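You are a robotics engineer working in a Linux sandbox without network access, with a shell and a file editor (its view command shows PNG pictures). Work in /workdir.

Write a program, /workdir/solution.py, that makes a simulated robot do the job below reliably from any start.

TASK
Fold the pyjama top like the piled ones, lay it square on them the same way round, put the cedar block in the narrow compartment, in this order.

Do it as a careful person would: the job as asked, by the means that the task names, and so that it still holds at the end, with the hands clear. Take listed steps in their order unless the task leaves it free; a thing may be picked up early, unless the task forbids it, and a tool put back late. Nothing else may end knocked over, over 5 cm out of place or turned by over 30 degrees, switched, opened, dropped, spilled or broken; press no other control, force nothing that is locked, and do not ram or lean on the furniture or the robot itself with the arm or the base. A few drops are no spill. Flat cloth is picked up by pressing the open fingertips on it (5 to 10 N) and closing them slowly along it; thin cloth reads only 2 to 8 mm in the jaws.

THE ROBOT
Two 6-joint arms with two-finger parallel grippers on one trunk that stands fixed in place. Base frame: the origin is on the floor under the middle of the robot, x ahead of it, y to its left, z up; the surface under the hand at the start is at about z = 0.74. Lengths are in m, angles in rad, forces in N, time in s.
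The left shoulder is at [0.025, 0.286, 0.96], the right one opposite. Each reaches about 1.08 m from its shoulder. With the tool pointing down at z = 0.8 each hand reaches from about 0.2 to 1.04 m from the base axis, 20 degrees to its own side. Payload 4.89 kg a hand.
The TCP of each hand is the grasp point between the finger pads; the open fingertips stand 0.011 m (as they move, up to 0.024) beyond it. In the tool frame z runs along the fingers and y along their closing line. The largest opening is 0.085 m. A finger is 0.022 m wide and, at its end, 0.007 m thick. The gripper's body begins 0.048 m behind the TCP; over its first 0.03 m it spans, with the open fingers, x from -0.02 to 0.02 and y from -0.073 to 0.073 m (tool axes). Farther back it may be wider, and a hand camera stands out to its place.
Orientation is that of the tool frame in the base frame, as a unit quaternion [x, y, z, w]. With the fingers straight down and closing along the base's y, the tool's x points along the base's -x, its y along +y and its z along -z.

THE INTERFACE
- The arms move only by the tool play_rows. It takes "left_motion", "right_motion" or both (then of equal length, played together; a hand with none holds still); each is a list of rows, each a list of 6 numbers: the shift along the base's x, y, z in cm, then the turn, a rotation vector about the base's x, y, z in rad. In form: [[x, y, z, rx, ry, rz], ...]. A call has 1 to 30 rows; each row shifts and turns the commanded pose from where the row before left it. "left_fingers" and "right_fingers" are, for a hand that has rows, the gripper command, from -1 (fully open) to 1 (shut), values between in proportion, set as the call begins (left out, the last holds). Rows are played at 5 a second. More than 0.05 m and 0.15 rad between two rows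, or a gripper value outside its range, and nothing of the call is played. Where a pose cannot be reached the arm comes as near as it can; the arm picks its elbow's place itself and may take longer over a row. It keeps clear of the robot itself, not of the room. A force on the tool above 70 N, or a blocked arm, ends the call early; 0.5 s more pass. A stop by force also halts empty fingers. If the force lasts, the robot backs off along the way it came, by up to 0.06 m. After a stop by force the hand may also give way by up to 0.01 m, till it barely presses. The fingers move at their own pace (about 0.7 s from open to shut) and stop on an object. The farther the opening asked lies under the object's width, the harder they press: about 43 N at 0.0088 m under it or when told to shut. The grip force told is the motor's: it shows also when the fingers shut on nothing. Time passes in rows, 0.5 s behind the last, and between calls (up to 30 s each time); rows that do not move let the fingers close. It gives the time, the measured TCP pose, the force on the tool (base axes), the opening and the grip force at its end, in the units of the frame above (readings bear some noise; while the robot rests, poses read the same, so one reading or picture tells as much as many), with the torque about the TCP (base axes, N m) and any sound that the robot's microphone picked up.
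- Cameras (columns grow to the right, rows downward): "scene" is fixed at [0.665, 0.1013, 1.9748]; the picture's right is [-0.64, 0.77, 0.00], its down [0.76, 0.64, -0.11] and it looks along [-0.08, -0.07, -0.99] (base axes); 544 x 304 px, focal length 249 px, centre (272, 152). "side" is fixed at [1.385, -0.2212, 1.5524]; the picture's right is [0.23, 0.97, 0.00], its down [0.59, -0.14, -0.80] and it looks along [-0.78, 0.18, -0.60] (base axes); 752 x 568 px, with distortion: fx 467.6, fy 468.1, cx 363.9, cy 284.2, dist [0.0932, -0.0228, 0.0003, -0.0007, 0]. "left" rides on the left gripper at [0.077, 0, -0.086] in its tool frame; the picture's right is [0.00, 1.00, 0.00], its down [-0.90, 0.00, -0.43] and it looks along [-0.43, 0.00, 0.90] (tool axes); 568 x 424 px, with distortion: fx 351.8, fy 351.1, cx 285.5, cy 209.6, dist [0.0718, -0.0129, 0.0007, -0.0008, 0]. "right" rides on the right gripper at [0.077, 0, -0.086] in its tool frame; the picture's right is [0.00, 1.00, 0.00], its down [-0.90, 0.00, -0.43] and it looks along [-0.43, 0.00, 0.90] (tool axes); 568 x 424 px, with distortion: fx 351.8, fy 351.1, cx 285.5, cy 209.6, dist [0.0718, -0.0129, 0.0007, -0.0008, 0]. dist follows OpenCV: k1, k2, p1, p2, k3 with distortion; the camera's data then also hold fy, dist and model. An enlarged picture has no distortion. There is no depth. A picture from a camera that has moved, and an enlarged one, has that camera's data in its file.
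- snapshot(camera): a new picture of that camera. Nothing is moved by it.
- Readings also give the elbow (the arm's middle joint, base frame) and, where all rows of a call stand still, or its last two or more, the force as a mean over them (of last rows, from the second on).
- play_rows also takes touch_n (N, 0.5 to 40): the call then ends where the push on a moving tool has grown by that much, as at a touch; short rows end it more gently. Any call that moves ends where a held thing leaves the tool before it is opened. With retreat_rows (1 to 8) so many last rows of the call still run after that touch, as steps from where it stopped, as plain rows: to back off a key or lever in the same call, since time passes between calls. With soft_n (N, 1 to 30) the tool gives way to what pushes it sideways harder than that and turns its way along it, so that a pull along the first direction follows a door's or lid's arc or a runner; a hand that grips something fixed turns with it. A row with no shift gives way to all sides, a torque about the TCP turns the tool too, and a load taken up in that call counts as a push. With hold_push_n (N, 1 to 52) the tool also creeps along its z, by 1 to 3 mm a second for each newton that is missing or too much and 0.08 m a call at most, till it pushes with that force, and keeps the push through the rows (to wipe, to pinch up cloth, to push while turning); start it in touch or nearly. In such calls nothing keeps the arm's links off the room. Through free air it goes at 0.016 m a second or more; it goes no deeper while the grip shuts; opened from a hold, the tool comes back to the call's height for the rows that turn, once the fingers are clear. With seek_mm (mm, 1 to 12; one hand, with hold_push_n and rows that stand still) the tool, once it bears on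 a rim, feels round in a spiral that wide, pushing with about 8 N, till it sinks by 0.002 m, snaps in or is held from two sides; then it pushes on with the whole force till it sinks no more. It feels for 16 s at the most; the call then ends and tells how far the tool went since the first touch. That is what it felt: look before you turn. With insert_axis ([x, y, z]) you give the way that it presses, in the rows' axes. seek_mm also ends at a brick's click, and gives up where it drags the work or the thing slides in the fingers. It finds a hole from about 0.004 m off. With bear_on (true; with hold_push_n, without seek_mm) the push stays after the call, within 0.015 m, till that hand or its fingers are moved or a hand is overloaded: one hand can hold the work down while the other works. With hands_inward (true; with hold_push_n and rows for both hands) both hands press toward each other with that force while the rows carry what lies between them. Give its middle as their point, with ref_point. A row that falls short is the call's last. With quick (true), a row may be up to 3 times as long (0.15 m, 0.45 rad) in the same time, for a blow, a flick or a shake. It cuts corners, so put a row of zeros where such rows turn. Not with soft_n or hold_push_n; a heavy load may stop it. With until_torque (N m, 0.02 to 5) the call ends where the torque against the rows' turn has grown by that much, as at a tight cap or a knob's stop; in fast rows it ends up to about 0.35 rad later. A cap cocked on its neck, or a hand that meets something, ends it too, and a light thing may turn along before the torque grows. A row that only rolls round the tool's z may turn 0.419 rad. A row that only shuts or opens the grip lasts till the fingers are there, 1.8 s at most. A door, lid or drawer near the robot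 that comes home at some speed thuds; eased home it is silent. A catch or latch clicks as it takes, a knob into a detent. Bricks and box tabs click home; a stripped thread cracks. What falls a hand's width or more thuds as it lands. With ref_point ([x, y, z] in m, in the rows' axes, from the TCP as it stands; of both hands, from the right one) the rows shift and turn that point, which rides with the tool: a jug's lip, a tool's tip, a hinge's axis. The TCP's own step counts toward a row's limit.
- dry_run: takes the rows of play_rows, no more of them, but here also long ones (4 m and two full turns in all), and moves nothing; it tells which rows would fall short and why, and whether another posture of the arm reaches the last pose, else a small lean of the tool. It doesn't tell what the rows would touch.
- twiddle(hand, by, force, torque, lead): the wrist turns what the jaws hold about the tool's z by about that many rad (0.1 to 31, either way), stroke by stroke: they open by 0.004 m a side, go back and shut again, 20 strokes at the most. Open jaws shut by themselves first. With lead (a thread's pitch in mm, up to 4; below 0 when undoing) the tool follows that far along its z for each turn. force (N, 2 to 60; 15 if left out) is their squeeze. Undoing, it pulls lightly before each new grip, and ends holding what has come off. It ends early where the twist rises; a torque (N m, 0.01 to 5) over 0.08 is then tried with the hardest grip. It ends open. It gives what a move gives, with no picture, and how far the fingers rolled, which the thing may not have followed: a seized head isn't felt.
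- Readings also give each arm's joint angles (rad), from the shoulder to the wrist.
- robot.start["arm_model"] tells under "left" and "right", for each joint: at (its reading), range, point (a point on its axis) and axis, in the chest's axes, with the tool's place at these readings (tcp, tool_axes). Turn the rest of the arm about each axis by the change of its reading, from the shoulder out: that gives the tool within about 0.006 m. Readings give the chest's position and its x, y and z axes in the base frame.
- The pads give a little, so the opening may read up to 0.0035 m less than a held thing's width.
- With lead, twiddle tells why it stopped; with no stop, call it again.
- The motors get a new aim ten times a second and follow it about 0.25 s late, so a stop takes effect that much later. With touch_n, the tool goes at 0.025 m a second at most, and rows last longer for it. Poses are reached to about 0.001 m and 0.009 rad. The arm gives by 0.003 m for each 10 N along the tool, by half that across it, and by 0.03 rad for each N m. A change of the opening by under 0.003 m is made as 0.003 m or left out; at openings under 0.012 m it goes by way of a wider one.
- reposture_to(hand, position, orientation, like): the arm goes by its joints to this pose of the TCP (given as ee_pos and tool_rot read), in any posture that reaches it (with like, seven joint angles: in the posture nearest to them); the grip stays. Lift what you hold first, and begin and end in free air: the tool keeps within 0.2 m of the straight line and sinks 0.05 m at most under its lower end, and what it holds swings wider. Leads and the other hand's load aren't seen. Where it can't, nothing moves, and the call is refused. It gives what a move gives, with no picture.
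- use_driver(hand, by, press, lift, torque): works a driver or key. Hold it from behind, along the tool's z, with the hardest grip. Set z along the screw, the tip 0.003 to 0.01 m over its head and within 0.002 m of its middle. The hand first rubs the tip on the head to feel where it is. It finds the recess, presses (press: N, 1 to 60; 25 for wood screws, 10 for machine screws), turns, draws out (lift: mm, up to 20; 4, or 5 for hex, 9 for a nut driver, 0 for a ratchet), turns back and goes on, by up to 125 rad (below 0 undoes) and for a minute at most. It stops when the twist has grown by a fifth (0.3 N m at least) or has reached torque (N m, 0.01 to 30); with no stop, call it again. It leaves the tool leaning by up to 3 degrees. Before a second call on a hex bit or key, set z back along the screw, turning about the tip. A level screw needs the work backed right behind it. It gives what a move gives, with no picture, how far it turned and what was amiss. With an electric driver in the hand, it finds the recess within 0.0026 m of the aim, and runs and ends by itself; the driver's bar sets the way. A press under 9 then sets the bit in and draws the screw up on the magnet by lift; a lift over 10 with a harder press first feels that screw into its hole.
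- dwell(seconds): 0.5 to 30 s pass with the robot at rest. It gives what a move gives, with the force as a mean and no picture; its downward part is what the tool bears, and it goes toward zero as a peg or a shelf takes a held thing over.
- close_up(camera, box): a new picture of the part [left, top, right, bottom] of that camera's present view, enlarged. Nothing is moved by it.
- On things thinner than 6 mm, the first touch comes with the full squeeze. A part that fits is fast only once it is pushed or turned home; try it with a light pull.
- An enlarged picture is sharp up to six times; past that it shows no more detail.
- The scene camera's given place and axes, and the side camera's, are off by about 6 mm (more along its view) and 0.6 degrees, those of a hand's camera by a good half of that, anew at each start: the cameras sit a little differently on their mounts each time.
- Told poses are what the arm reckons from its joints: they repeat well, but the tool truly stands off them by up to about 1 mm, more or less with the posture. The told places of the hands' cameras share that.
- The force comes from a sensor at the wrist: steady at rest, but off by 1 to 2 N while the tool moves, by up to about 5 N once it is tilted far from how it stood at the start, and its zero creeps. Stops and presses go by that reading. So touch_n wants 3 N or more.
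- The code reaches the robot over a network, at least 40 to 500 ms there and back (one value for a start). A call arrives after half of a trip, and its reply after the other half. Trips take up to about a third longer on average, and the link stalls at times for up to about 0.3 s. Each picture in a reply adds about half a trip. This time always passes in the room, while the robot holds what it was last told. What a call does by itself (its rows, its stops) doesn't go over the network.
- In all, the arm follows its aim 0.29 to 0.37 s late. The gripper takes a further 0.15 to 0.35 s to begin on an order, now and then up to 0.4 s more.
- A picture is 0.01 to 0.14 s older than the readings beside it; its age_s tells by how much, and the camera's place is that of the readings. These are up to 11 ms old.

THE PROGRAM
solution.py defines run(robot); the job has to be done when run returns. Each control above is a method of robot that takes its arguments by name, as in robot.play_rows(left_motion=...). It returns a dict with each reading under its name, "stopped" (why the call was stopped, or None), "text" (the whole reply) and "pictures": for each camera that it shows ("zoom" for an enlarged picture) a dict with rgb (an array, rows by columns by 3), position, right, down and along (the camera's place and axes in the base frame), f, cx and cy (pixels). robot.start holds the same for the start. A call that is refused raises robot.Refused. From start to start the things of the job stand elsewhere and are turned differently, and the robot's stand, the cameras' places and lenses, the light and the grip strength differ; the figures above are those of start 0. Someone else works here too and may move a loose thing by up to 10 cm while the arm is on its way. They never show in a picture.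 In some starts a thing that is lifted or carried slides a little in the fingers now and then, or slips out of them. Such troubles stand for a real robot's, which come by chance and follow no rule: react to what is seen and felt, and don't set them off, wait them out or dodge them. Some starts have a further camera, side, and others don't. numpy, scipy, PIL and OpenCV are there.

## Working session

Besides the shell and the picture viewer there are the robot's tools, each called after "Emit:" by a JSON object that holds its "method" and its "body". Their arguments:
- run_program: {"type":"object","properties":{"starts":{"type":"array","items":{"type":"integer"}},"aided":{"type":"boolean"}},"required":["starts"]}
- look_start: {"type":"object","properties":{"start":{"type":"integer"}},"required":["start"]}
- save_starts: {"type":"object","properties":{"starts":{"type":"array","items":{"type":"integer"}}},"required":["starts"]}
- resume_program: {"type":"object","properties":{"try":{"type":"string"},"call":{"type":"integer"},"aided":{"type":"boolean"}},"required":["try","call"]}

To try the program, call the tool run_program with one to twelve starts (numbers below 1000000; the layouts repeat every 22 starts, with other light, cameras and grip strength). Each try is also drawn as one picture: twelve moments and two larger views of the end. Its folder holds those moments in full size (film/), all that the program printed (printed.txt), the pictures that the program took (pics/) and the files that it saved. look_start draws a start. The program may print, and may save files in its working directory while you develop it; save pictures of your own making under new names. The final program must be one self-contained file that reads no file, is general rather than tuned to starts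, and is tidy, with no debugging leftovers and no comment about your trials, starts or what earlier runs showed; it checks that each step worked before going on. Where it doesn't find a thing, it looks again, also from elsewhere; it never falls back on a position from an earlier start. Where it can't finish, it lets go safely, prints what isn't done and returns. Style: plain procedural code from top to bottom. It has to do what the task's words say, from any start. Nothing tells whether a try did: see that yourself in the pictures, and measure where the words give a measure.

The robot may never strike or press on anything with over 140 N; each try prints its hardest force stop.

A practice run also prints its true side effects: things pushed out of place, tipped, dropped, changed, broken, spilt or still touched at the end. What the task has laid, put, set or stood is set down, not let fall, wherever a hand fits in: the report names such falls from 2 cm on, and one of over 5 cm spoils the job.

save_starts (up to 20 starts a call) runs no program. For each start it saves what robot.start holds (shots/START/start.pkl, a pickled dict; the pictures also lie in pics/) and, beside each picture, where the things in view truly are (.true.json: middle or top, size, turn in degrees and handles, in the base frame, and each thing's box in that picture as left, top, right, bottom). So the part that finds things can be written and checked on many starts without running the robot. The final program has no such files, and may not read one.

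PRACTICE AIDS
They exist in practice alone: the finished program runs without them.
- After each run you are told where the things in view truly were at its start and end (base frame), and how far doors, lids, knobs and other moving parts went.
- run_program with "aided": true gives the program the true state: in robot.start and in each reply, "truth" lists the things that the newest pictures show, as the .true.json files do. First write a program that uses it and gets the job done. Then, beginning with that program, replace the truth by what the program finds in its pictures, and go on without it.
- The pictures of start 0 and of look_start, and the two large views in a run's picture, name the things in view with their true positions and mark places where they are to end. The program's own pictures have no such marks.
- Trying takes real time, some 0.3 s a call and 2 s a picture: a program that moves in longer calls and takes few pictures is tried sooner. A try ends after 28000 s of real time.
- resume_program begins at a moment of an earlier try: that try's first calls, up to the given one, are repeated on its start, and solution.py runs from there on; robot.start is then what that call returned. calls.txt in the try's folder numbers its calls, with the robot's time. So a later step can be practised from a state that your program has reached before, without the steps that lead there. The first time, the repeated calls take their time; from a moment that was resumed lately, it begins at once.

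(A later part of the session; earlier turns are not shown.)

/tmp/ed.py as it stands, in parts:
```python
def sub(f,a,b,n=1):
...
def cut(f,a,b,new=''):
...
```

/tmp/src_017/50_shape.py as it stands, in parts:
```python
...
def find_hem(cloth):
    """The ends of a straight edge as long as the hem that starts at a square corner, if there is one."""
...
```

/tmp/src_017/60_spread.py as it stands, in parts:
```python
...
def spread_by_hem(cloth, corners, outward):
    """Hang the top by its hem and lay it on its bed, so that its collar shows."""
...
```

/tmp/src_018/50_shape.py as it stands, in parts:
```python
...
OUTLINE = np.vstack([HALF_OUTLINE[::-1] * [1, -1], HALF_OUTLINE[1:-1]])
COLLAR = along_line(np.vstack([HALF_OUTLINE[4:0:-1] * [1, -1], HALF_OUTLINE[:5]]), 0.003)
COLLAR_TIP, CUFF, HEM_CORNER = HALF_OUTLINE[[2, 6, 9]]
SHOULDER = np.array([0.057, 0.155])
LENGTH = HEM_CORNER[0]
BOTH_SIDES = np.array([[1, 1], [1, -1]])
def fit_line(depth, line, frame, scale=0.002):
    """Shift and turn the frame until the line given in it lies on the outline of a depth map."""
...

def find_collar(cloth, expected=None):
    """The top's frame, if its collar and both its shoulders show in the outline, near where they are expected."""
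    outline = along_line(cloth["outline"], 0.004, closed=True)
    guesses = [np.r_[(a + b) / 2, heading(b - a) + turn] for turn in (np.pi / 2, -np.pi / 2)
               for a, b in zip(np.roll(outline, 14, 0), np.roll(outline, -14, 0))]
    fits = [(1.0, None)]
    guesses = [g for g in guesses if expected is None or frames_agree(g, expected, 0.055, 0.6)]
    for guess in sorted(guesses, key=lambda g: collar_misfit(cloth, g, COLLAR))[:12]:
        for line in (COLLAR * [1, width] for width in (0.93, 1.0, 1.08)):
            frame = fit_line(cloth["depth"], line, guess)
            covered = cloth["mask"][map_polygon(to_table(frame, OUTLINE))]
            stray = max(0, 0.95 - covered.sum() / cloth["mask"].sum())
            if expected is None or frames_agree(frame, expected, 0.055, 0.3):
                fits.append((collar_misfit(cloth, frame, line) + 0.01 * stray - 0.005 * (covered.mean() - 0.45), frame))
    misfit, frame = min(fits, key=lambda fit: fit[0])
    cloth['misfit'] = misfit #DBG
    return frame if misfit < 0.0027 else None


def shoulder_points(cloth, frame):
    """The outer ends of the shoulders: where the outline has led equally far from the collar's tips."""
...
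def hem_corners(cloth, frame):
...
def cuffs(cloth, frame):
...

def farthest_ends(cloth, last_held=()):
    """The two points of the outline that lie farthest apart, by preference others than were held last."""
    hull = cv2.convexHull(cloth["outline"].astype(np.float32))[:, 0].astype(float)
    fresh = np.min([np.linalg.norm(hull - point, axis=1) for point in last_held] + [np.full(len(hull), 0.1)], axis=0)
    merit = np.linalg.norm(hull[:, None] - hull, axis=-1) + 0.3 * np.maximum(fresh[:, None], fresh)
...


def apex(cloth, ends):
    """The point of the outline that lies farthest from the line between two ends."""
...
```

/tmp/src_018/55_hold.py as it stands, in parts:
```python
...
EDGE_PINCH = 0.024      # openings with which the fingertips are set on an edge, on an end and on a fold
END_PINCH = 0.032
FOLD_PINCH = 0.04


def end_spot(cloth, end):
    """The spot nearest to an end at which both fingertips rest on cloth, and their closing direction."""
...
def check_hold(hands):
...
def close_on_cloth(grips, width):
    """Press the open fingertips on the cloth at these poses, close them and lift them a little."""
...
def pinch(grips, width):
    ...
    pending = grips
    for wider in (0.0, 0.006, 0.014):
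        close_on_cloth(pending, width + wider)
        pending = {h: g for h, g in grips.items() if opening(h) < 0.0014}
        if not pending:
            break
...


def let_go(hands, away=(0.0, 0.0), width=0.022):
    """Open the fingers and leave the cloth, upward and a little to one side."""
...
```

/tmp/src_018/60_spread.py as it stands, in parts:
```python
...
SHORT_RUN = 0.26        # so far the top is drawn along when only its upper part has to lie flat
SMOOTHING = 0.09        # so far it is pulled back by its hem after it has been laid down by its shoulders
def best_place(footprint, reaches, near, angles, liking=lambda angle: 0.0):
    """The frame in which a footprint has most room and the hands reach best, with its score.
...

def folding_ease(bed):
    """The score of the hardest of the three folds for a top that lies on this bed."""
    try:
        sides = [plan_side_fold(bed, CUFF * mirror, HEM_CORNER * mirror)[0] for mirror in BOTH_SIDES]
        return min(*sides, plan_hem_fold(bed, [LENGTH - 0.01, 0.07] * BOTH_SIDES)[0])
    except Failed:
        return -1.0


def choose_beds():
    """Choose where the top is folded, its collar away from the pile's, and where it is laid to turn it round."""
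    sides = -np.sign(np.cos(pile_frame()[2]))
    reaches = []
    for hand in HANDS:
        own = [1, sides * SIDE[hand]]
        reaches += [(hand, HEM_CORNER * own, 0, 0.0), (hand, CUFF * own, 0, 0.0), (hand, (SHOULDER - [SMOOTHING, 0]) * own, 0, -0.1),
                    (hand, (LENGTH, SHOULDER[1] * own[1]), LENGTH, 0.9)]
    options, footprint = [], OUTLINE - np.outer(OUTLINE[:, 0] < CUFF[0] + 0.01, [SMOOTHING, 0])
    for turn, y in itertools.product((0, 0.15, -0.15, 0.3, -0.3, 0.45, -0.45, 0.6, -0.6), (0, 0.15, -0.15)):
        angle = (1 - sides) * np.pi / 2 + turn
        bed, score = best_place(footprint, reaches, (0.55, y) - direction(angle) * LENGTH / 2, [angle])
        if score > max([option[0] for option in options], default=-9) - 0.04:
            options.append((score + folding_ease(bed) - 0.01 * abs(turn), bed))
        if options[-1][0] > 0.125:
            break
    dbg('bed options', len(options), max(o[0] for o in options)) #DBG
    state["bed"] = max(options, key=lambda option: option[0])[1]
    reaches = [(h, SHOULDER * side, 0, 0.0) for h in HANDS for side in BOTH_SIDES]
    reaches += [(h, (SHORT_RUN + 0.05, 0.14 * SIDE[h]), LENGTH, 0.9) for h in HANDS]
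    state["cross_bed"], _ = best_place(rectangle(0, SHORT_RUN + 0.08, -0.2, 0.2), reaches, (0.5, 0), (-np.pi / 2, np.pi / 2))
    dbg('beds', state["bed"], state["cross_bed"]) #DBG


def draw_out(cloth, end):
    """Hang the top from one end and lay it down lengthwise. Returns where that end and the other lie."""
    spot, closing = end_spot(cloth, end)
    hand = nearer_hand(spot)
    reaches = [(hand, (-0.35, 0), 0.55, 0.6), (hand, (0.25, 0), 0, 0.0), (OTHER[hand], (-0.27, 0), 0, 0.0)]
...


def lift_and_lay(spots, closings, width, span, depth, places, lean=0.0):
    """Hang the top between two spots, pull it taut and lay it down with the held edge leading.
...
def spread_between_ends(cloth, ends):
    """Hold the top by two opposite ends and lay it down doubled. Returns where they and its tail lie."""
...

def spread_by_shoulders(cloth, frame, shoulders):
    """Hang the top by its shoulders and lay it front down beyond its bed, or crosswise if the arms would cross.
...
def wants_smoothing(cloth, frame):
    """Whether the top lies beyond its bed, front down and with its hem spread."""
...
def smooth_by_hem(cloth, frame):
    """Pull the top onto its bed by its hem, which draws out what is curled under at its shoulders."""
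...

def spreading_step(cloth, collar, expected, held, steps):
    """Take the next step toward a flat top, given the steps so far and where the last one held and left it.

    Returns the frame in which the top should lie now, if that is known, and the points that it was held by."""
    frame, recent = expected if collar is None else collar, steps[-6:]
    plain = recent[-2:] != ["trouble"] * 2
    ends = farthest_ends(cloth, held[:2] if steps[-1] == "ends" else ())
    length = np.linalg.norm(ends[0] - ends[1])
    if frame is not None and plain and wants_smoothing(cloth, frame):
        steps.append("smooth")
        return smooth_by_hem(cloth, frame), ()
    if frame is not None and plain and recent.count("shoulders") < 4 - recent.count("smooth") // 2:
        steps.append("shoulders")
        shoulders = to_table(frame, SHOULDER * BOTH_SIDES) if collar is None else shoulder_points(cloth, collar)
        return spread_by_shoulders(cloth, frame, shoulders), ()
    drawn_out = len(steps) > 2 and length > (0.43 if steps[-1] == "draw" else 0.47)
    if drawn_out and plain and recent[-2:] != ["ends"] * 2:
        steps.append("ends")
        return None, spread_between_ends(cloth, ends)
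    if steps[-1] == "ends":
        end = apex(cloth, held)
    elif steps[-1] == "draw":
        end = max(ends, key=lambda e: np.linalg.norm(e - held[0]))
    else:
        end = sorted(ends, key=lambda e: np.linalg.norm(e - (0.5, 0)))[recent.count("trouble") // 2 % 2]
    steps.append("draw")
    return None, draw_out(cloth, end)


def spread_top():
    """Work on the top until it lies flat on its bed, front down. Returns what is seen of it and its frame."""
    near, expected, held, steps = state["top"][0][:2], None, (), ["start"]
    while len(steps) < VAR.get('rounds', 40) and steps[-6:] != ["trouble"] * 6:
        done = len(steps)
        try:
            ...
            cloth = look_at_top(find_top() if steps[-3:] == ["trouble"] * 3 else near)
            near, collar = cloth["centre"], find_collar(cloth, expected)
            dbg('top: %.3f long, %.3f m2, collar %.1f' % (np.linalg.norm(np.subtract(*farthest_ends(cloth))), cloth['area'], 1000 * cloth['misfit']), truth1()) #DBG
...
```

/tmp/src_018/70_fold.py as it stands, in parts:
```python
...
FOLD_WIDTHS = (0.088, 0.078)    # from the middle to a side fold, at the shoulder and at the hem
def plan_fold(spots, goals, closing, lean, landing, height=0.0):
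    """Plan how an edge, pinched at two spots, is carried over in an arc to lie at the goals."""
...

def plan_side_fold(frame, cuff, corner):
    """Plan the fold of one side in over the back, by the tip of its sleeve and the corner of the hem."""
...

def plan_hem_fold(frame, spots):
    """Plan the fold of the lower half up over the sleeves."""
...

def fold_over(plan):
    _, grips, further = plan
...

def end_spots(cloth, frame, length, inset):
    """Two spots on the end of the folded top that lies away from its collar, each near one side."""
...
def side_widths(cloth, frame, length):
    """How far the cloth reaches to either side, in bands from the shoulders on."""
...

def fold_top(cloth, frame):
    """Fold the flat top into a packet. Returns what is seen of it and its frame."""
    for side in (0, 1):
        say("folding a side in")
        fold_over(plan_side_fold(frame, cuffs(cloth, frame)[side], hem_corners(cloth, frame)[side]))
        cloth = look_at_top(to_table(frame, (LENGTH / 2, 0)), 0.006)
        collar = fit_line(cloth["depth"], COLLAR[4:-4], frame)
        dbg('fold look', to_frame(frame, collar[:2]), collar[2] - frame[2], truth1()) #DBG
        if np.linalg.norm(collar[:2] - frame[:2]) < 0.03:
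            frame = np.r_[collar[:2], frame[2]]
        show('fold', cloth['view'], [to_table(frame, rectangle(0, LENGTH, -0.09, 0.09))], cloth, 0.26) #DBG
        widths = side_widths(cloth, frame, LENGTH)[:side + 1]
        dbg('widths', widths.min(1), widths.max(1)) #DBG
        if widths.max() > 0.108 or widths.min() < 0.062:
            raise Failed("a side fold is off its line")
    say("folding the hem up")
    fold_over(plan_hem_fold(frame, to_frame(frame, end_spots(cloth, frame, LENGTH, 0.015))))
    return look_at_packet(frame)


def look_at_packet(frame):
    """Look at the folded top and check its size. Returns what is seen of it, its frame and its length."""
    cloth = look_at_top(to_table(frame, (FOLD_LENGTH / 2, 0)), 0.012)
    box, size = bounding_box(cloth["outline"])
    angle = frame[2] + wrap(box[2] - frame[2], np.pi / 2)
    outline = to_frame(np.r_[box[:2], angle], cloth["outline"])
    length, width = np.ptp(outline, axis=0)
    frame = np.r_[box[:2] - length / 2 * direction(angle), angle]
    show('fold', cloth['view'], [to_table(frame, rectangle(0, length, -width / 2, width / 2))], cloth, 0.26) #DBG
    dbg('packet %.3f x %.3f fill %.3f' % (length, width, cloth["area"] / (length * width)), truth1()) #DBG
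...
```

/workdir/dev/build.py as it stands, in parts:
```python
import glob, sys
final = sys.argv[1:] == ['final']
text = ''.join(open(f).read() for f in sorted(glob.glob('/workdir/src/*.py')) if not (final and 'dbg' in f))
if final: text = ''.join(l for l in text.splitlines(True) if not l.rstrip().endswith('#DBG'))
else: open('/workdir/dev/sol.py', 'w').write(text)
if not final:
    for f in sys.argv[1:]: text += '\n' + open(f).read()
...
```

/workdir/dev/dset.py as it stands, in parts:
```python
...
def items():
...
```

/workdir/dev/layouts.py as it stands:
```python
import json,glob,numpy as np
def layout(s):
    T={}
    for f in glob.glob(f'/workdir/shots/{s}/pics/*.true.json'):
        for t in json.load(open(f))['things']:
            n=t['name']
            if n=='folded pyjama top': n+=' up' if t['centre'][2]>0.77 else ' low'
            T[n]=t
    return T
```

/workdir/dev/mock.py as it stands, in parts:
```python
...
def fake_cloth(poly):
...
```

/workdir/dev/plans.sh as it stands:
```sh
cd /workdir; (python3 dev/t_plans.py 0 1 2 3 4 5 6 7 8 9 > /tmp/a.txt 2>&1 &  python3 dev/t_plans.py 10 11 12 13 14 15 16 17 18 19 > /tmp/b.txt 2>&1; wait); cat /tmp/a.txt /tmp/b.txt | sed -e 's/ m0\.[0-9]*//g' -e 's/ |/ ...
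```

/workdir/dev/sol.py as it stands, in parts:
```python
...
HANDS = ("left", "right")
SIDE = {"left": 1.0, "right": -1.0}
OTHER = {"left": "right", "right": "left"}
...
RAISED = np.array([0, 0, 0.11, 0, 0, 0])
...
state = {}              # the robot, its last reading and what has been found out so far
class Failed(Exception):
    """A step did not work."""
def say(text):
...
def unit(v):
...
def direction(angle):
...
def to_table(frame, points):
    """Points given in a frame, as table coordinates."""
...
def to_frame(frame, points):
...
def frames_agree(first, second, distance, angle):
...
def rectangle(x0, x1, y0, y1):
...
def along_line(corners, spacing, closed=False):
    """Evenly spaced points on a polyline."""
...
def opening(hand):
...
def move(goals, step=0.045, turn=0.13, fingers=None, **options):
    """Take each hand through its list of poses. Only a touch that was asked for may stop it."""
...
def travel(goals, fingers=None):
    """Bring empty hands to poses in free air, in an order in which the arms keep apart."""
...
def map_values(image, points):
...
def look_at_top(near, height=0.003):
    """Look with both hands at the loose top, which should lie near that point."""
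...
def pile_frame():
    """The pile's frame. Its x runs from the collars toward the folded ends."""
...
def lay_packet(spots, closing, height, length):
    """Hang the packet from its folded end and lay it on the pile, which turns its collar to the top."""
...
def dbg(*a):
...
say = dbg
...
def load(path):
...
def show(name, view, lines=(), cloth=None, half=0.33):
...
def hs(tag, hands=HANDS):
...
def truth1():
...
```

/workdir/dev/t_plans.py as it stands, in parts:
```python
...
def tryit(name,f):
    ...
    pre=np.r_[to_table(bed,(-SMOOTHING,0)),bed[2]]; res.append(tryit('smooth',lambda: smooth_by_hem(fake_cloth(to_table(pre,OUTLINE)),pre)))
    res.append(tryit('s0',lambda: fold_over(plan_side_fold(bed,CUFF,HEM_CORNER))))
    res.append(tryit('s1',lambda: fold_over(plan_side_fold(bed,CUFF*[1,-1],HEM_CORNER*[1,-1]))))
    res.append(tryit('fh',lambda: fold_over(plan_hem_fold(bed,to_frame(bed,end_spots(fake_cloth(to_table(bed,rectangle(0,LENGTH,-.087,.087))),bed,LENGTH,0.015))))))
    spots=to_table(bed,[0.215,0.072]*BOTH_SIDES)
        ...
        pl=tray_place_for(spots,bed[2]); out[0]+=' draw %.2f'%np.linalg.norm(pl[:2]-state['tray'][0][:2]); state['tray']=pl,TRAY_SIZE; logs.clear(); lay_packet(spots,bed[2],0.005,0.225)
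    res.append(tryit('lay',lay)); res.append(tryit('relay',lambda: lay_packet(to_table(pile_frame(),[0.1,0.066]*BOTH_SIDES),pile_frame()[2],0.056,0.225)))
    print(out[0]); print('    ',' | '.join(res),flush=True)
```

View /tmp/m.png

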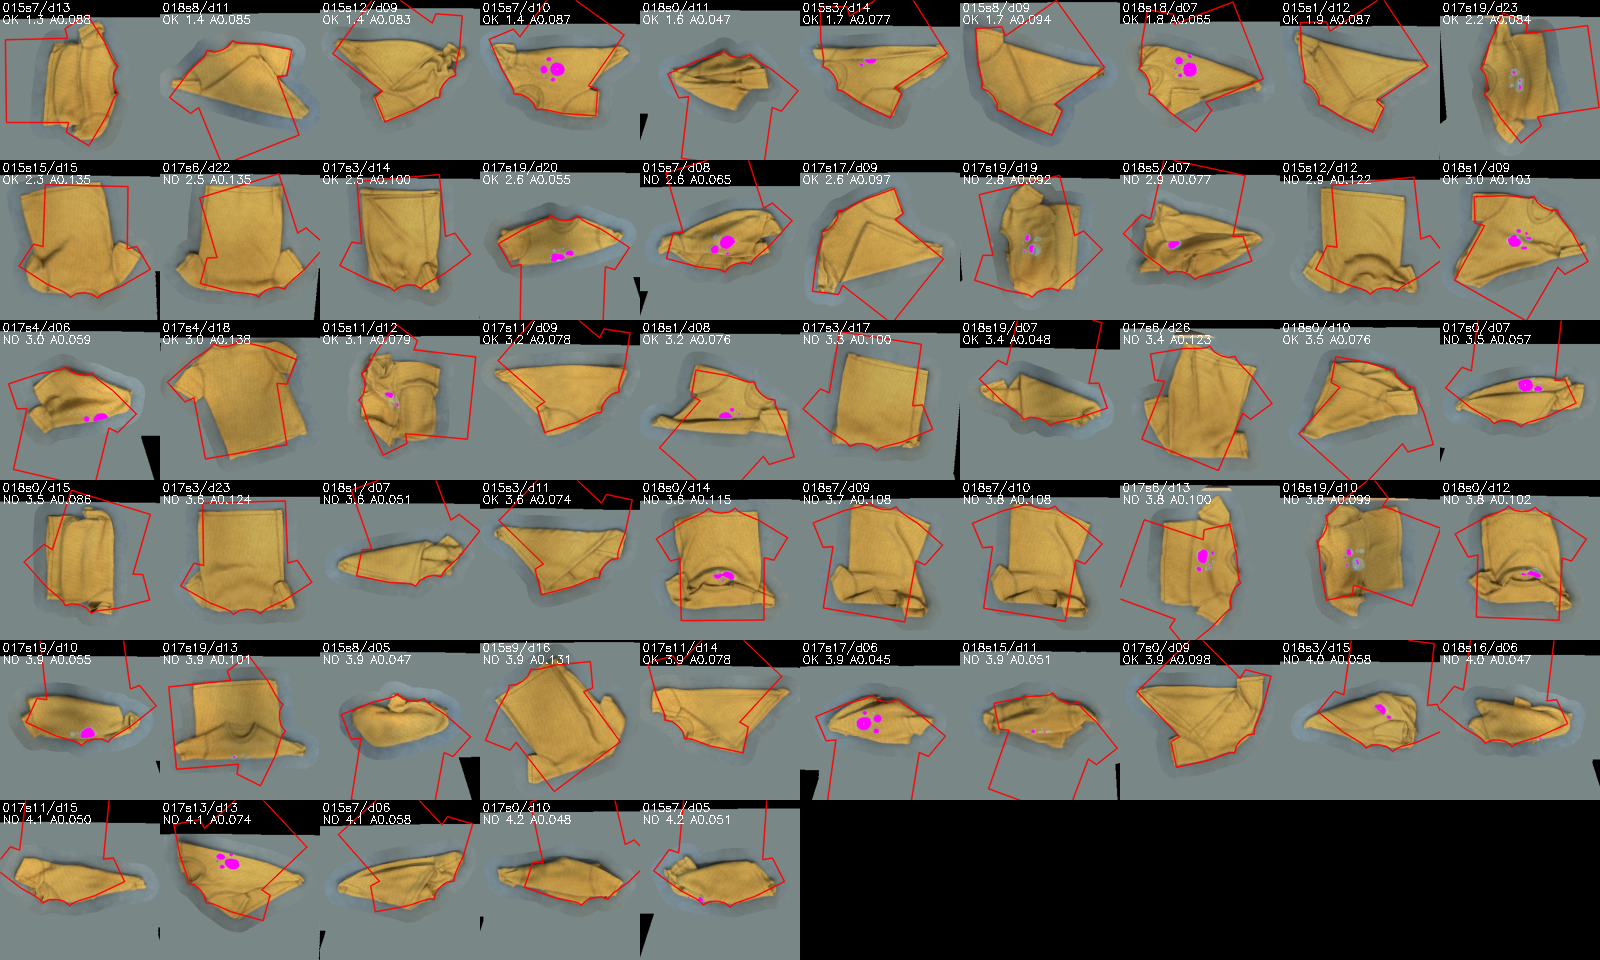

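```bash
cd /workdir; for s in 2 5 7 14 15 16 18 8; do echo "== $s"; grep -E "body|fold look" runs/018_start$s/log.txt | tail -3 | sed -E 's/^\[[^]]*\]//; s/\{.*//' | cut -c1-130; done; cat runs/01[78]_*/log.txt | grep lifted | grep -oE "w[0-9.]+" | sort | uniq -c | sort -k2.2n | head -14 | paste -s; cat /tmp/ed.py
```

```text
== 2
 body [ 0.435   0.1558  0.4207 -0.1558] cuffs [ 0.1184  0.2395  0.1006 -0.2492] skew 0.014 cover 1.000 gaps -4.2 2.2
 fold look [0.0072 0.0084] -0.03548596216720146 
 fold look [ 0.0023 -0.0023] -0.011689675269310307 
== 5
 body [ 0.4255  0.154   0.4297 -0.154 ] cuffs [ 0.1233  0.2189  0.1108 -0.2355] skew -0.001 cover 1.000 gaps -3.5 5.6
 fold look [0.0062 0.0016] -0.04138940972449845 
 fold look [ 0.0034 -0.0055] 0.001281730891316002 
== 7
 body [ 0.44    0.1585  0.4265 -0.1536] cuffs [ 0.1206  0.2379  0.11   -0.227 ] skew 0.104 cover 1.000 gaps -3.7 1.5
 fold look [0.0084 0.0039] -0.10002529083260248 
 fold look [ 0.0019 -0.0004] -0.10534774678713976 
== 14
 body [ 0.4332  0.1525  0.4149 -0.1525] cuffs [ 0.1153  0.2403  0.102  -0.2487] skew 0.022 cover 1.000 gaps -4.2 3.1
 fold look [0.004 0.003] -0.02922253091394733 
 fold look [ 0.0014 -0.0036] -0.005021845779600298 
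== 15
 body [ 0.4334  0.1523  0.4203 -0.1523] cuffs [ 0.1133  0.2375  0.1273 -0.2247] skew 0.051 cover 1.000 gaps -5.8 3.2
 fold look [0.0057 0.002 ] -0.06543170421036004 
 fold look [ 0.0029 -0.0017] -0.07304705279054513 
== 16
 body [ 0.4387  0.1568  0.4298 -0.1568] cuffs [ 0.1205  0.2432  0.106  -0.243 ] skew 0.031 cover 1.000 gaps -5.6 2.1
 fold look [0.0061 0.0045] -0.04399179956212751 
 fold look [ 0.0011 -0.0032] -0.02548465325232524 
== 18
 body [ 0.4253  0.157   0.4167 -0.157 ] cuffs [ 0.1091  0.1994  0.1252 -0.2299] skew -0.021 cover 1.000 gaps -5.8 3.5
 fold look [0.0017 0.0035] 0.045573756963822376 
 fold look [ 0.0004 -0.0005] 0.047113158054783305 
== 8
 body [ 0.4389  0.1524  0.4334 -0.1524] cuffs [ 0.1153  0.2444  0.108  -0.24  ] skew 0.026 cover 1.000 gaps -4.5 1.4
 fold look [0.0048 0.0195] -0.048432235427164905 
 fold look [ 0.0011 -0.0035] -0.051726400103752734 
      1 w0.3	      1 w1.2	      1 w6.2	      1 w6.6	      1 w7.0	      1 w7.1	      1 w7.6	      2 w3.7	      2 w5.9	      2 w6.5	      2 w7.2	      3 w2.1	      3 w4.9	      3 w5.3
def sub(f,a,b,n=1):
    s=open(f).read(); assert s.count(a)>=1,(f,a); open(f,'w').write(s.replace(a,b) if n==0 else s.replace(a,b,n))
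def cut(f,a,b,new=''):
    s=open(f).read(); i=s.index(a); j=s.index(b,i+1) if b else len(s); open(f,'w').write(s[:i]+new+s[j:])
```

```bash
cd /workdir; cat > /tmp/e1.py <<'E'
import sys; sys.path.insert(0,'/tmp')
from ed import *
f='src/50_shape.py'
sub(f,'def find_collar(cloth, expected=None):','def find_collar(cloth, expected=None, tolerance=0.0027):')
sub(f,'return frame if misfit < 0.0027 else None','return frame if misfit < tolerance else None')
sub(f,'''def farthest_ends(''','''def find_hem(cloth, expected=None):
    """The ends of a straight edge between two corners that is as long as the hem, and not where the collar should be."""
    outline = along_line(cloth["outline"], 0.004, closed=True)
    before, after = (unit(np.roll(outline, k, 0) - outline) for k in (12, -12))
    convex = map_values(cloth["depth"], outline + 0.02 * (before + after)) > 0
    sharpness = np.where(convex, (before * after).sum(1), -1)
    corners = outline[(sharpness > -0.55) & (sharpness == ndimage.maximum_filter1d(sharpness, 17, mode="wrap"))]
    if expected is not None:
        corners = corners[to_frame(expected, corners)[:, 0] > 0.19]
    edges = [(0.014, None)]
    for ends in map(np.array, itertools.combinations(corners, 2)):
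        length = np.linalg.norm(ends[0] - ends[1])
        if 0.21 < length < 0.34 and cloth["area"] > 0.055:
            gap = np.abs(map_values(cloth["depth"], np.linspace(*ends, 30))).mean()
            edges.append((gap + 0.05 * abs(length - 0.3), ends))
    return min(edges, key=lambda edge: edge[0])[1]


def farthest_ends(''')
f='src/60_spread.py'
cut(f,'def folding_ease(','def draw_out(','''def folding_ease(bed):
    """The score of the hardest of the three folds for a top that lies on this bed, or somewhat off it."""
    try:
        sides = [plan_side_fold(bed + [0.015, 0.015 * mirror[1] * np.cos(bed[2]), 0], CUFF * mirror, HEM_CORNER * mirror)[0]
                 for mirror in BOTH_SIDES]
        return min(*sides, plan_hem_fold(bed, [LENGTH, 0.07] * BOTH_SIDES)[0])
    except Failed:
        return -1.0


def choose_beds():
    """Choose where the top is folded, its collar away from the pile's, and where it is laid to turn it round."""
    sides = -np.sign(np.cos(pile_frame()[2]))
    reaches = []
    for hand in HANDS:
        own = [1, sides * SIDE[hand]]
        far, near = (HEM_CORNER * own, CUFF * own)[::int(sides)]
        reaches += [(hand, far, 0, 0.1), (OTHER[hand], near, 0, 0.1), (hand, HEM_CORNER * own * [1, 0.45], 0, -0.05),
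                    (hand, (SHOULDER - [SMOOTHING, 0]) * own, 0, -0.1), (hand, (LENGTH, SHOULDER[1] * own[1]), LENGTH, 0.9)]
    footprint = OUTLINE - np.outer((OUTLINE[:, 0] < CUFF[0] + 0.01) & (OUTLINE[:, 0] >= SHOULDER[0] - 0.01), [SMOOTHING - 0.01, 0])
    options = []
    for turn, y in itertools.product((0, 0.15, -0.15, 0.3, -0.3, 0.45, -0.45, 0.6, -0.6), (0, 0.15, -0.15)):
        angle = (1 - sides) * np.pi / 2 + turn
        bed, score = best_place(footprint, reaches, (0.55, y) - direction(angle) * LENGTH / 2, [angle])
        if score > max([option[0] for option in options], default=-9) - 0.04:
            options.append((score + folding_ease(bed) - 0.01 * abs(turn), bed))
        if options[-1][0] > 0.125:
            break
    dbg('bed options', len(options), max(o[0] for o in options)) #DBG
    state["bed"] = max(options, key=lambda option: option[0])[1]
    reaches = [(h, SHOULDER * side, 0, 0.0) for h in HANDS for side in BOTH_SIDES]
    reaches += [(h, (SHORT_RUN + 0.05, 0.14 * SIDE[h]), LENGTH, 0.9) for h in HANDS]
    state["cross_bed"], _ = best_place(rectangle(0, SHORT_RUN + 0.08, -0.2, 0.2), reaches, (0.5, 0), (-np.pi / 2, np.pi / 2))
    dbg('beds', state["bed"], state["cross_bed"]) #DBG


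''')
sub(f,'''def spread_by_shoulders(''','''def spread_by_hem(cloth, corners):
    """Hang the top by the corners of its hem and lay it on its bed, which brings out its collar."""
    spots, closings = zip(*(end_spot(cloth, corner) for corner in corners))
    frame = np.r_[to_table(state["bed"], (LENGTH - 0.01, 0)), state["bed"][2] + np.pi]
    places = [(frame, np.sign(np.cos(frame[2])), LENGTH + 0.05, 0.0)]
    lift_and_lay(spots, closings, END_PINCH, 0.28, LENGTH - 0.015, lambda order: places, 0.3)
    return state["bed"]


def spread_by_shoulders(''')
cut(f,'def spreading_step(','def spread_top(','''def spreading_step(cloth, collar, expected, held, steps):
    """Take the next step toward a flat top, given the steps so far and where the last one held and left it.

    Returns the frame in which the top should lie now, if that is known, and the points that it was held by."""
    frame, last, recent = expected if collar is None else collar, steps[-1], steps[-7:]
    both_hands = recent[-2:] != ["trouble"] * 2
    crosswise = expected is not None and frames_agree(expected, state["cross_bed"], 0.02, 0.1)
    if both_hands and frame is not None and wants_smoothing(cloth, frame):
        steps.append("smooth")
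        return smooth_by_hem(cloth, frame), ()
    if both_hands and (collar is not None or crosswise) and recent.count("shoulders") < 4 - recent.count("smooth") // 3:
        steps.append("shoulders")
        shoulders = to_table(frame, SHOULDER * BOTH_SIDES) if collar is None else shoulder_points(cloth, collar)
        return spread_by_shoulders(cloth, frame, shoulders), ()
    hem = find_hem(cloth, frame)
    if both_hands and hem is not None and last not in ("start", "draw", "hem") and recent.count("hem") < 2:
        steps.append("hem")
        return spread_by_hem(cloth, hem), ()
    ends = farthest_ends(cloth, held[:2] if last == "ends" else ())
    drawn_out = len(steps) > 2 and np.linalg.norm(ends[0] - ends[1]) > (0.43 if last == "draw" else 0.47)
    if both_hands and drawn_out and recent[-2:] != ["ends"] * 2:
        steps.append("ends")
        return None, spread_between_ends(cloth, ends)
    if last == "ends":
        end = apex(cloth, held)
    elif last == "draw":
        end = max(ends, key=lambda e: np.linalg.norm(e - held[0]))
    else:
        end = sorted(ends, key=lambda e: np.linalg.norm(e - (0.5, 0)))[recent.count("trouble") // 2 % 2]
    steps.append("draw")
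    return None, draw_out(cloth, end)


''')
sub(f,'near, collar = cloth["centre"], find_collar(cloth, expected)','near, collar = cloth["centre"], find_collar(cloth, expected, 0.0033 if steps[-1] == "ends" else 0.0027)')
f='src/70_fold.py'
cut(f,'def plan_side_fold(','def plan_hem_fold(','''def plan_side_fold(frame, cuff, corner, wider=0.0):
    """Plan the fold of one side in over the back, by the tip of its sleeve and the corner of the hem."""
    side = np.sign(cuff[1])
    spots = np.array([cuff + [0.005, -0.012 * side], corner + [-0.017, -0.01 * side]])
    goals = spots * [1, -1] + 2 * np.outer(np.add(FOLD_WIDTHS, 0.003 + wider / 2), [0, side])
    return plan_fold(to_table(frame, spots), to_table(frame, goals), frame[2] + np.pi / 2, 0.6, 0.012 + 0.003 * (side < 0))


''')
cut(f,'def fold_over(','def end_spots(','''def fold_over(plan, wider):
    """Carry out a fold, if both hands get a firm hold. Returns whether they did."""
    _, grips, further = plan
    travel({h: g + RAISED for h, g in grips.items()}, {h: EDGE_PINCH + wider for h in HANDS})
    close_on_cloth(grips, EDGE_PINCH + wider)
    if min(opening(h) for h in HANDS) < FIRM_HOLD:
        let_go(HANDS)
        return False
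    move(further, step=0.025)
    check_hold(HANDS)
    hs('landed') #DBG
    let_go(HANDS, unit(further["left"][-1, :2] - grips["left"][:2]))
    return True


''')
cut(f,'def fold_top(','def look_at_packet(','''def fold_top(cloth, frame):
    """Fold the flat top into a packet. Returns what is seen of it, its frame and its length."""
    for side, name in enumerate(("one side in", "the other side in", "the hem up")):
        say(f"folding {name}")
        for wider in WIDER:
            if side < 2:
                plan = plan_side_fold(frame, cuffs(cloth, frame)[side], hem_corners(cloth, frame)[side], wider)
            else:
                plan = plan_hem_fold(frame, to_frame(frame, end_spots(cloth, frame, LENGTH, 0.015)))
            folded = fold_over(plan, wider)
            if folded and side == 2:
                return look_at_packet(frame)
            cloth = look_at_top(to_table(frame, (LENGTH / 2, 0)), 0.006)
            collar = fit_line(cloth["depth"], COLLAR[4:-4], frame)
            dbg('fold look', folded, to_frame(frame, collar[:2]), collar[2] - frame[2], truth1()) #DBG
            if np.linalg.norm(collar[:2] - frame[:2]) < 0.03:
                frame = np.r_[collar[:2], frame[2]]
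            show('fold', cloth['view'], [to_table(frame, rectangle(0, LENGTH, -0.09, 0.09))], cloth, 0.26) #DBG
            if folded:
                break
        else:
            raise Failed("the fingers hold no cloth")
        widths = side_widths(cloth, frame, LENGTH)[:side + 1]
        dbg('widths', widths.min(1), widths.max(1)) #DBG
        if widths.max() > 0.105 or widths.min() < 0.064:
            raise Failed("a side fold is off its line")


''')
f='src/55_hold.py'
sub(f,'FOLD_PINCH = 0.04\n','FOLD_PINCH = 0.04\nWIDER = (0.0, 0.006, 0.014)     # added to these in one try after another\nFIRM_HOLD = 0.0014\n')
sub(f,'for wider in (0.0, 0.006, 0.014):','for wider in WIDER:')
sub(f,'opening(h) < 0.0014}','opening(h) < FIRM_HOLD}')
f='dev/t_plans.py'
sub(f,'fold_over(plan_side_fold(bed,CUFF,HEM_CORNER))','fold_over(plan_side_fold(bed,CUFF,HEM_CORNER),0)')
sub(f,'HEM_CORNER*[1,-1]))','HEM_CORNER*[1,-1]),0)')
sub(f,'bed,LENGTH,0.015))))))','bed,LENGTH,0.015))),0)))')
sub(f,"; res.append(tryit('relay',lambda: lay_packet(to_table(pile_frame(),[0.1,0.066]*BOTH_SIDES),pile_frame()[2],0.056,0.225)))","")
sub(f,"    res.append(tryit('s0'","    res.append(tryit('hem',lambda: spread_by_hem(fake_cloth(to_table(pre,OUTLINE)),to_table(pre,HEM_CORNER*BOTH_SIDES))))\n    res.append(tryit('s0'")
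E
python3 /tmp/e1.py; python3 dev/build.py; cat dev/mock.py; bash dev/plans.sh
```

```text
import sys; sys.path.insert(0,'/workdir/dev')
import sol
from sol import *
from layouts import layout
class Mock:
    class Refused(Exception): pass
    def __init__(s):
        s.r={'time':0.0,'stopped':None}
        for h in HANDS:
            s.r[h+'_ee_pos']=np.array([0.55,0.3*SIDE[h],1.08]); s.r[h+'_tool_rot']=np.array([0,1.,0,0]); s.r[h+'_grip_width']=0.085; s.r[h+'_contact_force']=np.array([0,0,7.])
        s.start=dict(s.r); s.log=[]
    def play_rows(s,**k):
        for h in HANDS:
            if h+'_motion' in k:
                rows=np.array(k[h+'_motion']); assert len(rows)<=30
                assert np.linalg.norm(rows[:,:3],axis=1).max()<5 and np.linalg.norm(rows[:,3:],axis=1).max()<0.15,(rows)
                R=Rotation.from_quat(s.r[h+'_tool_rot']); p=s.r[h+'_ee_pos']
                for r in rows: p=p+r[:3]/100; R=Rotation.from_rotvec(r[3:])*R
                s.r[h+'_ee_pos']=p; s.r[h+'_tool_rot']=R.as_quat(); n=len(rows)
                if h+'_fingers' in k: s.r[h+'_grip_width']=max(0.003,(1-k[h+'_fingers'])/2*0.085)
        s.r['time']+=0.2*n+0.7
        return dict(s.r)
def fake_cloth(poly):
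    mask=map_polygon(poly); depth=cv2.GaussianBlur(signed_distance(mask),(0,0),0.8); points=mask_points(mask)
    contour=max(cv2.findContours(mask.astype(np.uint8),cv2.RETR_EXTERNAL,cv2.CHAIN_APPROX_NONE)[0],key=len)
    return {'mask':mask,'depth':depth,'points':points,'centre':points.mean(0),'outline':MAP_ORIGIN+MAP_CELL*contour[:,0,::-1],'area':mask.sum()*MAP_CELL**2,'print':np.zeros(MAP_SHAPE,bool),'whole':True,
      'view':{'bright':np.ones(MAP_SHAPE,np.float32)}}
def setup(s):
    T=layout(s); m=Mock(); state.clear(); state.update(robot=m,reading=m.start,mounts={},table_tint={},shut={h:False for h in HANDS})
    return T,m
def scene(s):
    T,m=setup(s)
    c='/workdir/shots/%d/table.pkl'%s
    if not os.path.exists(c):
        st=pickle.load(open('/workdir/shots/%d/start.pkl'%s,'rb')); state['reading']=st
        p=tagged(st['pictures']['scene'],'scene'); p['clear'][:]=1; learn_table_tint(p); v=top_view([p])
        pickle.dump(find_things(v)['table'],open(c,'wb')); state['reading']=m.start
    tb=pickle.load(open(c,'rb')); 
    far=box_corners(*tb)[:,0].max(); tb=(np.array([far-0.385,tb[0][1],np.pi/2]),np.array([1.21,0.77]))
    state['table']=tb
    C=T['narrow compartment']; a=wrap(np.radians(C['yaw']-90)); tray=np.r_[C['top'][:2]+0.124*direction(a),a]; state['tray']=(tray,TRAY_SIZE)
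    state['pile']=np.r_[to_table(tray,(0.044,0)),a]
    if 'folded pyjama top up' in T: P=T['folded pyjama top up']; state['pile']=np.r_[P['centre'][:2],wrap(np.radians(P['yaw']-90))]
    state['pile_in_tray']=np.r_[to_frame(tray,state['pile'][:2]),wrap(state['pile'][2]-a)]
    B=T['cedar block']; state['block']=(np.r_[B['centre'][:2],np.radians(B['yaw'])],BLOCK_SIZE)
    state['top']=(np.r_[T['yellow pyjama top']['centre'][:2],0],np.array([.2,.2]))
    map_free_space(); return T,m
0.1s s0 near .23 pile [0.78 .33 .09] bed [ .76 -0.1 3.14] room .067 cross [ 0.5 0. -1.57] draw .06 resh .18 cross .17 crossF .17 bedF .02 smooth .03 hem .04 s0 .04 s1 .04 fh .03 lay .03
1.0s s1 near .30 pile [ .87 .28 -0.05] bed [ .79 -0.12 3.29] room .052 cross [ .56 0. -1.57] draw .10 resh .18 cross .18 crossF .17 bedF .02 smooth .03 hem .04 s0 .04 s1 .04 fh .03 lay .03
0.1s s2 near .27 pile [0.82 .34 .14] bed [ .76 -0.1 3.14] room .067 cross [ .54 0. -1.57] draw .12 resh .18 cross .17 crossF .17 bedF .02 smooth .03 hem .04 s0 .04 s1 .04 fh .03 lay .03
0.2s s3 near .22 pile [ .77 .29 -0.07] bed [ .76 -0.12 3.14] room .062 cross [ 0.5 0. -1.57] draw .00 resh .18 cross .17 crossF .17 bedF .02 smooth .03 hem .03 s0 .04 s1 .04 fh .03 lay .03
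2.9s s4 near .34 pile [ 0.5 -0.38 3.07] bed [0.41 0. .15] room -0.021 cross [ .61 -0.05 1.57] draw .00 resh .18 cross .18 crossF .17 bedF .02 smooth .03 hem .04 s0 .04 s1 .01 fh .03 lay .03
0.1s s5 near .30 pile [0.81 .44 .07] bed [0.78 0. 3.14] room .060 cross [ .56 0. -1.57] draw .20 resh .18 cross .17 crossF .17 bedF .02 smooth .03 hem .04 s0 .04 s1 .04 fh .03 lay .03
0.1s s6 near .32 pile [ .91 .37 -0.07] bed [ 0.8 -0.05 3.14] room .063 cross [ .59 .03 -1.57] draw .24 resh .18 cross .17 crossF .17 bedF .02 smooth .03 hem .04 s0 .04 s1 .04 fh .03 lay .03
0.2s s7 near .23 pile [0.77 .28 .03] bed [ .76 -0.12 3.14] room .060 cross [ 0.5 0. -1.57] draw .04 resh .18 cross .17 crossF .17 bedF .02 smooth .03 hem .03 s0 .04 s1 .04 fh .03 lay .03
2.7s s8 near .23 pile [ 0.4 -0.29 -3.12] bed [ .36 .13 -0.3 ] room .037 cross [0.5 0. 1.57] draw .04 resh .18 cross .02 crossF .18 bedF .01 smooth .04 hem .04 s0 .02 s1 .04 fh .03 lay .03
0.8s s9 near .20 pile [ .78 .23 -0.05] bed [ .76 -0.17 3.29] room .071 cross [ 0.5 0. -1.57] draw .00 resh .18 cross .18 crossF .17 bedF .02 smooth .03 hem .04 s0 .04 s1 .04 fh .03 lay .03
1.4s s10 near .33 pile [0.9 .29 .05] bed [ 0.8 -0.1 3.29] room .031 cross [ 0.6 .05 -1.57] draw .16 resh .18 cross .18 crossF .17 bedF .02 smooth .03 hem .03 s0 .04 s1 .04 fh .03 lay .03
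0.5s s11 near .21 pile [ .39 -0.48 3.07] bed [ .34 -0.02 .15] room .034 cross [0.5 0. 1.57] draw .12 resh .18 cross .18 crossF .17 bedF .02 smooth .03 hem .04 s0 .04 s1 .04 fh .03 lay .02
0.1s s12 near .22 pile [0.76 .34 0. ] bed [ .74 -0.07 3.14] room .062 cross [ 0.5 0. -1.57] draw .04 resh .18 cross .17 crossF .17 bedF .02 smooth .03 hem .04 s0 .04 s1 .04 fh .03 lay .03
0.1s s13 near .27 pile [ .86 .34 -0.05] bed [ .76 -0.07 3.14] room .066 cross [ .53 0. -1.57] draw .14 resh .18 cross .17 crossF .17 bedF .02 smooth .03 hem .03 s0 .04 s1 .04 fh .03 lay .03
0.1s s14 near .31 pile [0.9 .38 .02] bed [ .79 -0.05 3.14] room .063 cross [ .58 .03 -1.57] draw .22 resh .18 cross .17 crossF .17 bedF .02 smooth .03 hem .04 s0 .04 s1 .04 fh .03 lay .03
1.3s s15 near .38 pile [0.94 .34 .07] bed [ .81 -0.05 3.14] room .018 cross [ .64 .08 -1.57] draw .22 resh .18 cross .17 crossF .17 bedF .02 smooth .03 hem .04 s0 .04 s1 .04 fh .03 lay .03
3.2s s16 near .33 pile [ .48 -0.34 -3.05] bed [0.4 .05 0. ] room -0.020 cross [ 0.6 -0.05 1.57] draw .00 resh .18 cross .17 crossF .17 bedF .02 smooth .03 hem .04 s0 -0.02 s1 .02 fh .03 lay .03
0.1s s17 near .26 pile [0.86 .33 0. ] bed [ .76 -0.1 3.14] room .080 cross [ .53 0. -1.57] draw .14 resh .18 cross .17 crossF .17 bedF .02 smooth .03 hem .04 s0 .04 s1 .04 fh .03 lay .03
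0.5s s18 near .24 pile [ 0.4 -0.48 -3.14] bed [ .35 -0.02 .15] room .018 cross [0.5 0. 1.57] draw .14 resh .18 cross .18 crossF .17 bedF .02 smooth .03 hem .04 s0 .04 s1 .04 fh .03 lay .02
2.9s s19 near .38 pile [ .64 -0.33 -3.04] bed [ .45 .08 -0.15] room -0.018 cross [ .64 -0.07 1.57] draw .00 resh .18 cross .17 crossF .18 bedF .02 smooth .03 hem .04 s0 -0.04 s1 .04 fh .03 lay .03
```

```bash
cd /workdir; for s in 19 16 8 15; do grep -E "table|beds" runs/018_start$s/log.txt | cut -c1-260; done; bash dev/rv.sh 018 2 700 'round' 19
```

```text
[  11   6.8] {'table': (array([ 0.848 ,  0.016 , -1.5708]), array([1.22 , 0.772])), 'tray': (array([ 0.6859, -0.3373,  3.2184]), array([0.3369, 0.2256])), 'top': (array([0.9386, 0.5279, 0.1077]), array([0.2682, 0.1682])), 'block': (array([ 0.71 , -0.515,  0.  
[  51  29.7] beds [ 0.5625  0.15   -0.15  ] [ 0.6875 -0.075   1.5708]
[  11   5.1] {'table': (array([ 0.6412,  0.0197, -1.5683]), array([1.2132, 0.7688])), 'tray': (array([ 0.5192, -0.3381,  3.2146]), array([0.3393, 0.2304])), 'top': (array([0.6946, 0.5132, 0.3218]), array([0.2334, 0.1651])), 'block': (array([ 0.4459, -0.5542,  
[  43  19.7] beds [ 0.4125  0.1    -0.3   ] [0.525  0.     1.5708]
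[   9   5.8] {'table': (array([ 0.593 ,  0.065 , -1.5708]), array([1.206, 0.762])), 'tray': (array([ 0.444 , -0.291 ,  3.1416]), array([0.332, 0.226])), 'top': (array([ 0.6565,  0.5501, -0.6358]), array([0.2095, 0.1814])), 'block': (array([ 0.4684, -0.5028,  0
[  45  26.6] beds [ 0.3625  0.125  -0.3   ] [0.5    0.     1.5708]
[  11   5.7] {'table': (array([ 0.751 , -0.016 , -1.5708]), array([1.22, 0.77])), 'tray': (array([0.918 , 0.3393, 0.0681]), array([0.357 , 0.2307])), 'top': (array([ 0.7401, -0.4924, -1.124 ]), array([0.2276, 0.1732])), 'block': (array([ 0.9166,  0.5232, -1.20
[  38  22.7] beds [ 0.8375 -0.075   3.2916] [ 0.625   0.075  -1.5708]
```

View /tmp/m.png

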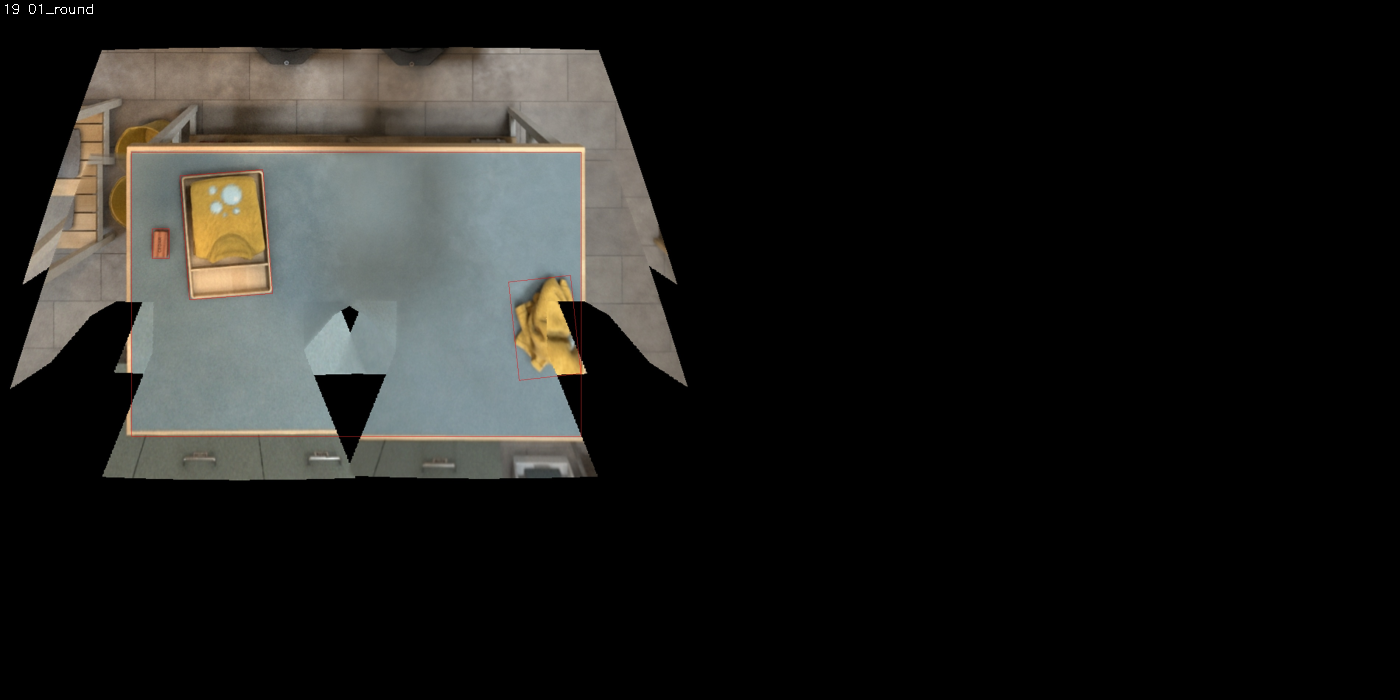

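```bash
cd /workdir; cat > /tmp/e2.py <<'E'
import sys; sys.path.insert(0,'/tmp')
from ed import *
sub('dev/mock.py',"    state['table']=tb\n","""    import glob
    fs=sorted(glob.glob('/workdir/runs/01[5-9]_start%d/d02_calib.pkl'%s))
    if fs: tb=pickle.load(open(fs[-1],'rb'))[1]['table']
    else: print('no table',s)
    state['table']=tb
""")
E
python3 /tmp/e2.py; bash dev/plans.sh | sed -e 's/resh .18 cross .1. crossF .1. bedF .0.//'
```

```text
0.1s s0 near .21 pile [0.78 .33 .09] bed [ .76 -0.1 3.14] room .067 cross [ 0.5 0. -1.57] draw .06  smooth .03 hem .04 s0 .04 s1 .04 fh .03 lay .03
0.4s s1 near .27 pile [ .87 .28 -0.05] bed [ .76 -0.12 3.14] room .058 cross [ .53 0. -1.57] draw .10  smooth .03 hem .03 s0 .04 s1 .04 fh .03 lay .03
0.1s s2 near .26 pile [0.82 .34 .14] bed [ .76 -0.1 3.14] room .067 cross [ .53 0. -1.57] draw .12  smooth .03 hem .04 s0 .04 s1 .04 fh .03 lay .03
0.2s s3 near .21 pile [ .77 .29 -0.07] bed [ .76 -0.12 3.14] room .062 cross [ 0.5 0. -1.57] draw .00  smooth .03 hem .03 s0 .04 s1 .04 fh .03 lay .03
3.0s s4 near .31 pile [ 0.5 -0.38 3.07] bed [0.39 0. .15] room -0.018 cross [ .58 -0.02 1.57] draw .00  smooth .03 hem .04 s0 .04 s1 .02 fh .03 lay .03
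0.2s s5 near .21 pile [0.81 .44 .07] bed [0.76 0. 3.14] room .081 cross [ 0.5 0. -1.57] draw .20  smooth .03 hem .04 s0 .04 s1 .04 fh .03 lay .03
0.2s s6 near .31 pile [ .91 .37 -0.07] bed [ 0.8 -0.05 3.14] room .071 cross [ .58 .03 -1.57] draw .24  smooth .03 hem .04 s0 .04 s1 .04 fh .03 lay .03
0.2s s7 near .21 pile [0.77 .28 .03] bed [ .76 -0.12 3.14] room .060 cross [ 0.5 0. -1.57] draw .04  smooth .03 hem .03 s0 .04 s1 .04 fh .03 lay .03
2.6s s8 near .21 pile [ 0.4 -0.29 -3.12] bed [ .36 .13 -0.3 ] room .040 cross [0.5 0. 1.57] draw .04 resh .18 cross .02 crossF .18 bedF .01 smooth .04 hem .04 s0 .02 s1 .04 fh .03 lay .03
0.8s s9 near .21 pile [ .78 .23 -0.05] bed [ .76 -0.17 3.29] room .071 cross [ 0.5 0. -1.57] draw .00  smooth .03 hem .04 s0 .04 s1 .04 fh .03 lay .03
1.6s s10 near .31 pile [0.9 .29 .05] bed [ 0.8 -0.12 3.29] room .053 cross [ .58 .03 -1.57] draw .16  smooth .03 hem .04 s0 .04 s1 .04 fh .03 lay .03
0.5s s11 near .21 pile [ .39 -0.48 3.07] bed [ .34 -0.02 .15] room .032 cross [0.5 0. 1.57] draw .12  smooth .03 hem .04 s0 .04 s1 .04 fh .03 lay .02
0.1s s12 near .21 pile [0.76 .34 0. ] bed [ .74 -0.07 3.14] room .062 cross [ 0.5 0. -1.57] draw .04  smooth .03 hem .04 s0 .04 s1 .04 fh .03 lay .03
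0.1s s13 near .26 pile [ .86 .34 -0.05] bed [ .76 -0.07 3.14] room .066 cross [ .53 0. -1.57] draw .14  smooth .03 hem .03 s0 .04 s1 .04 fh .03 lay .03
0.1s s14 near .31 pile [0.9 .38 .02] bed [ 0.8 -0.05 3.14] room .069 cross [ .58 .03 -1.57] draw .22  smooth .03 hem .04 s0 .04 s1 .04 fh .03 lay .03
1.1s s15 near .37 pile [0.94 .34 .07] bed [ 0.8 -0.05 3.14] room .015 cross [ .63 .08 -1.57] draw .22  smooth .03 hem .04 s0 .04 s1 .04 fh .03 lay .03
1.8s s16 near .26 pile [ .48 -0.34 -3.05] bed [ .38 .08 -0.15] room .027 cross [0.53 0. 1.57] draw .00  smooth .03 hem .04 s0 .02 s1 .04 fh .03 lay .03
0.1s s17 near .26 pile [0.86 .33 0. ] bed [ .76 -0.1 3.14] room .080 cross [ .53 0. -1.57] draw .14  smooth .03 hem .04 s0 .04 s1 .04 fh .03 lay .03
0.5s s18 near .25 pile [ 0.4 -0.48 -3.14] bed [ .34 -0.02 .15] room .034 cross [0.5 0. 1.57] draw .14  smooth .03 hem .04 s0 .04 s1 .04 fh .03 lay .02
2.9s s19 near .46 pile [ .64 -0.33 -3.04] bed [0.5 .03 0. ] room -0.048 cross [ .69 -0.07 1.57] draw .00  smooth .03 hem .04 s0 FAIL(the two spots cannot b) s1 FAIL(the two spots cannot b) fh -0.01 lay .03
```

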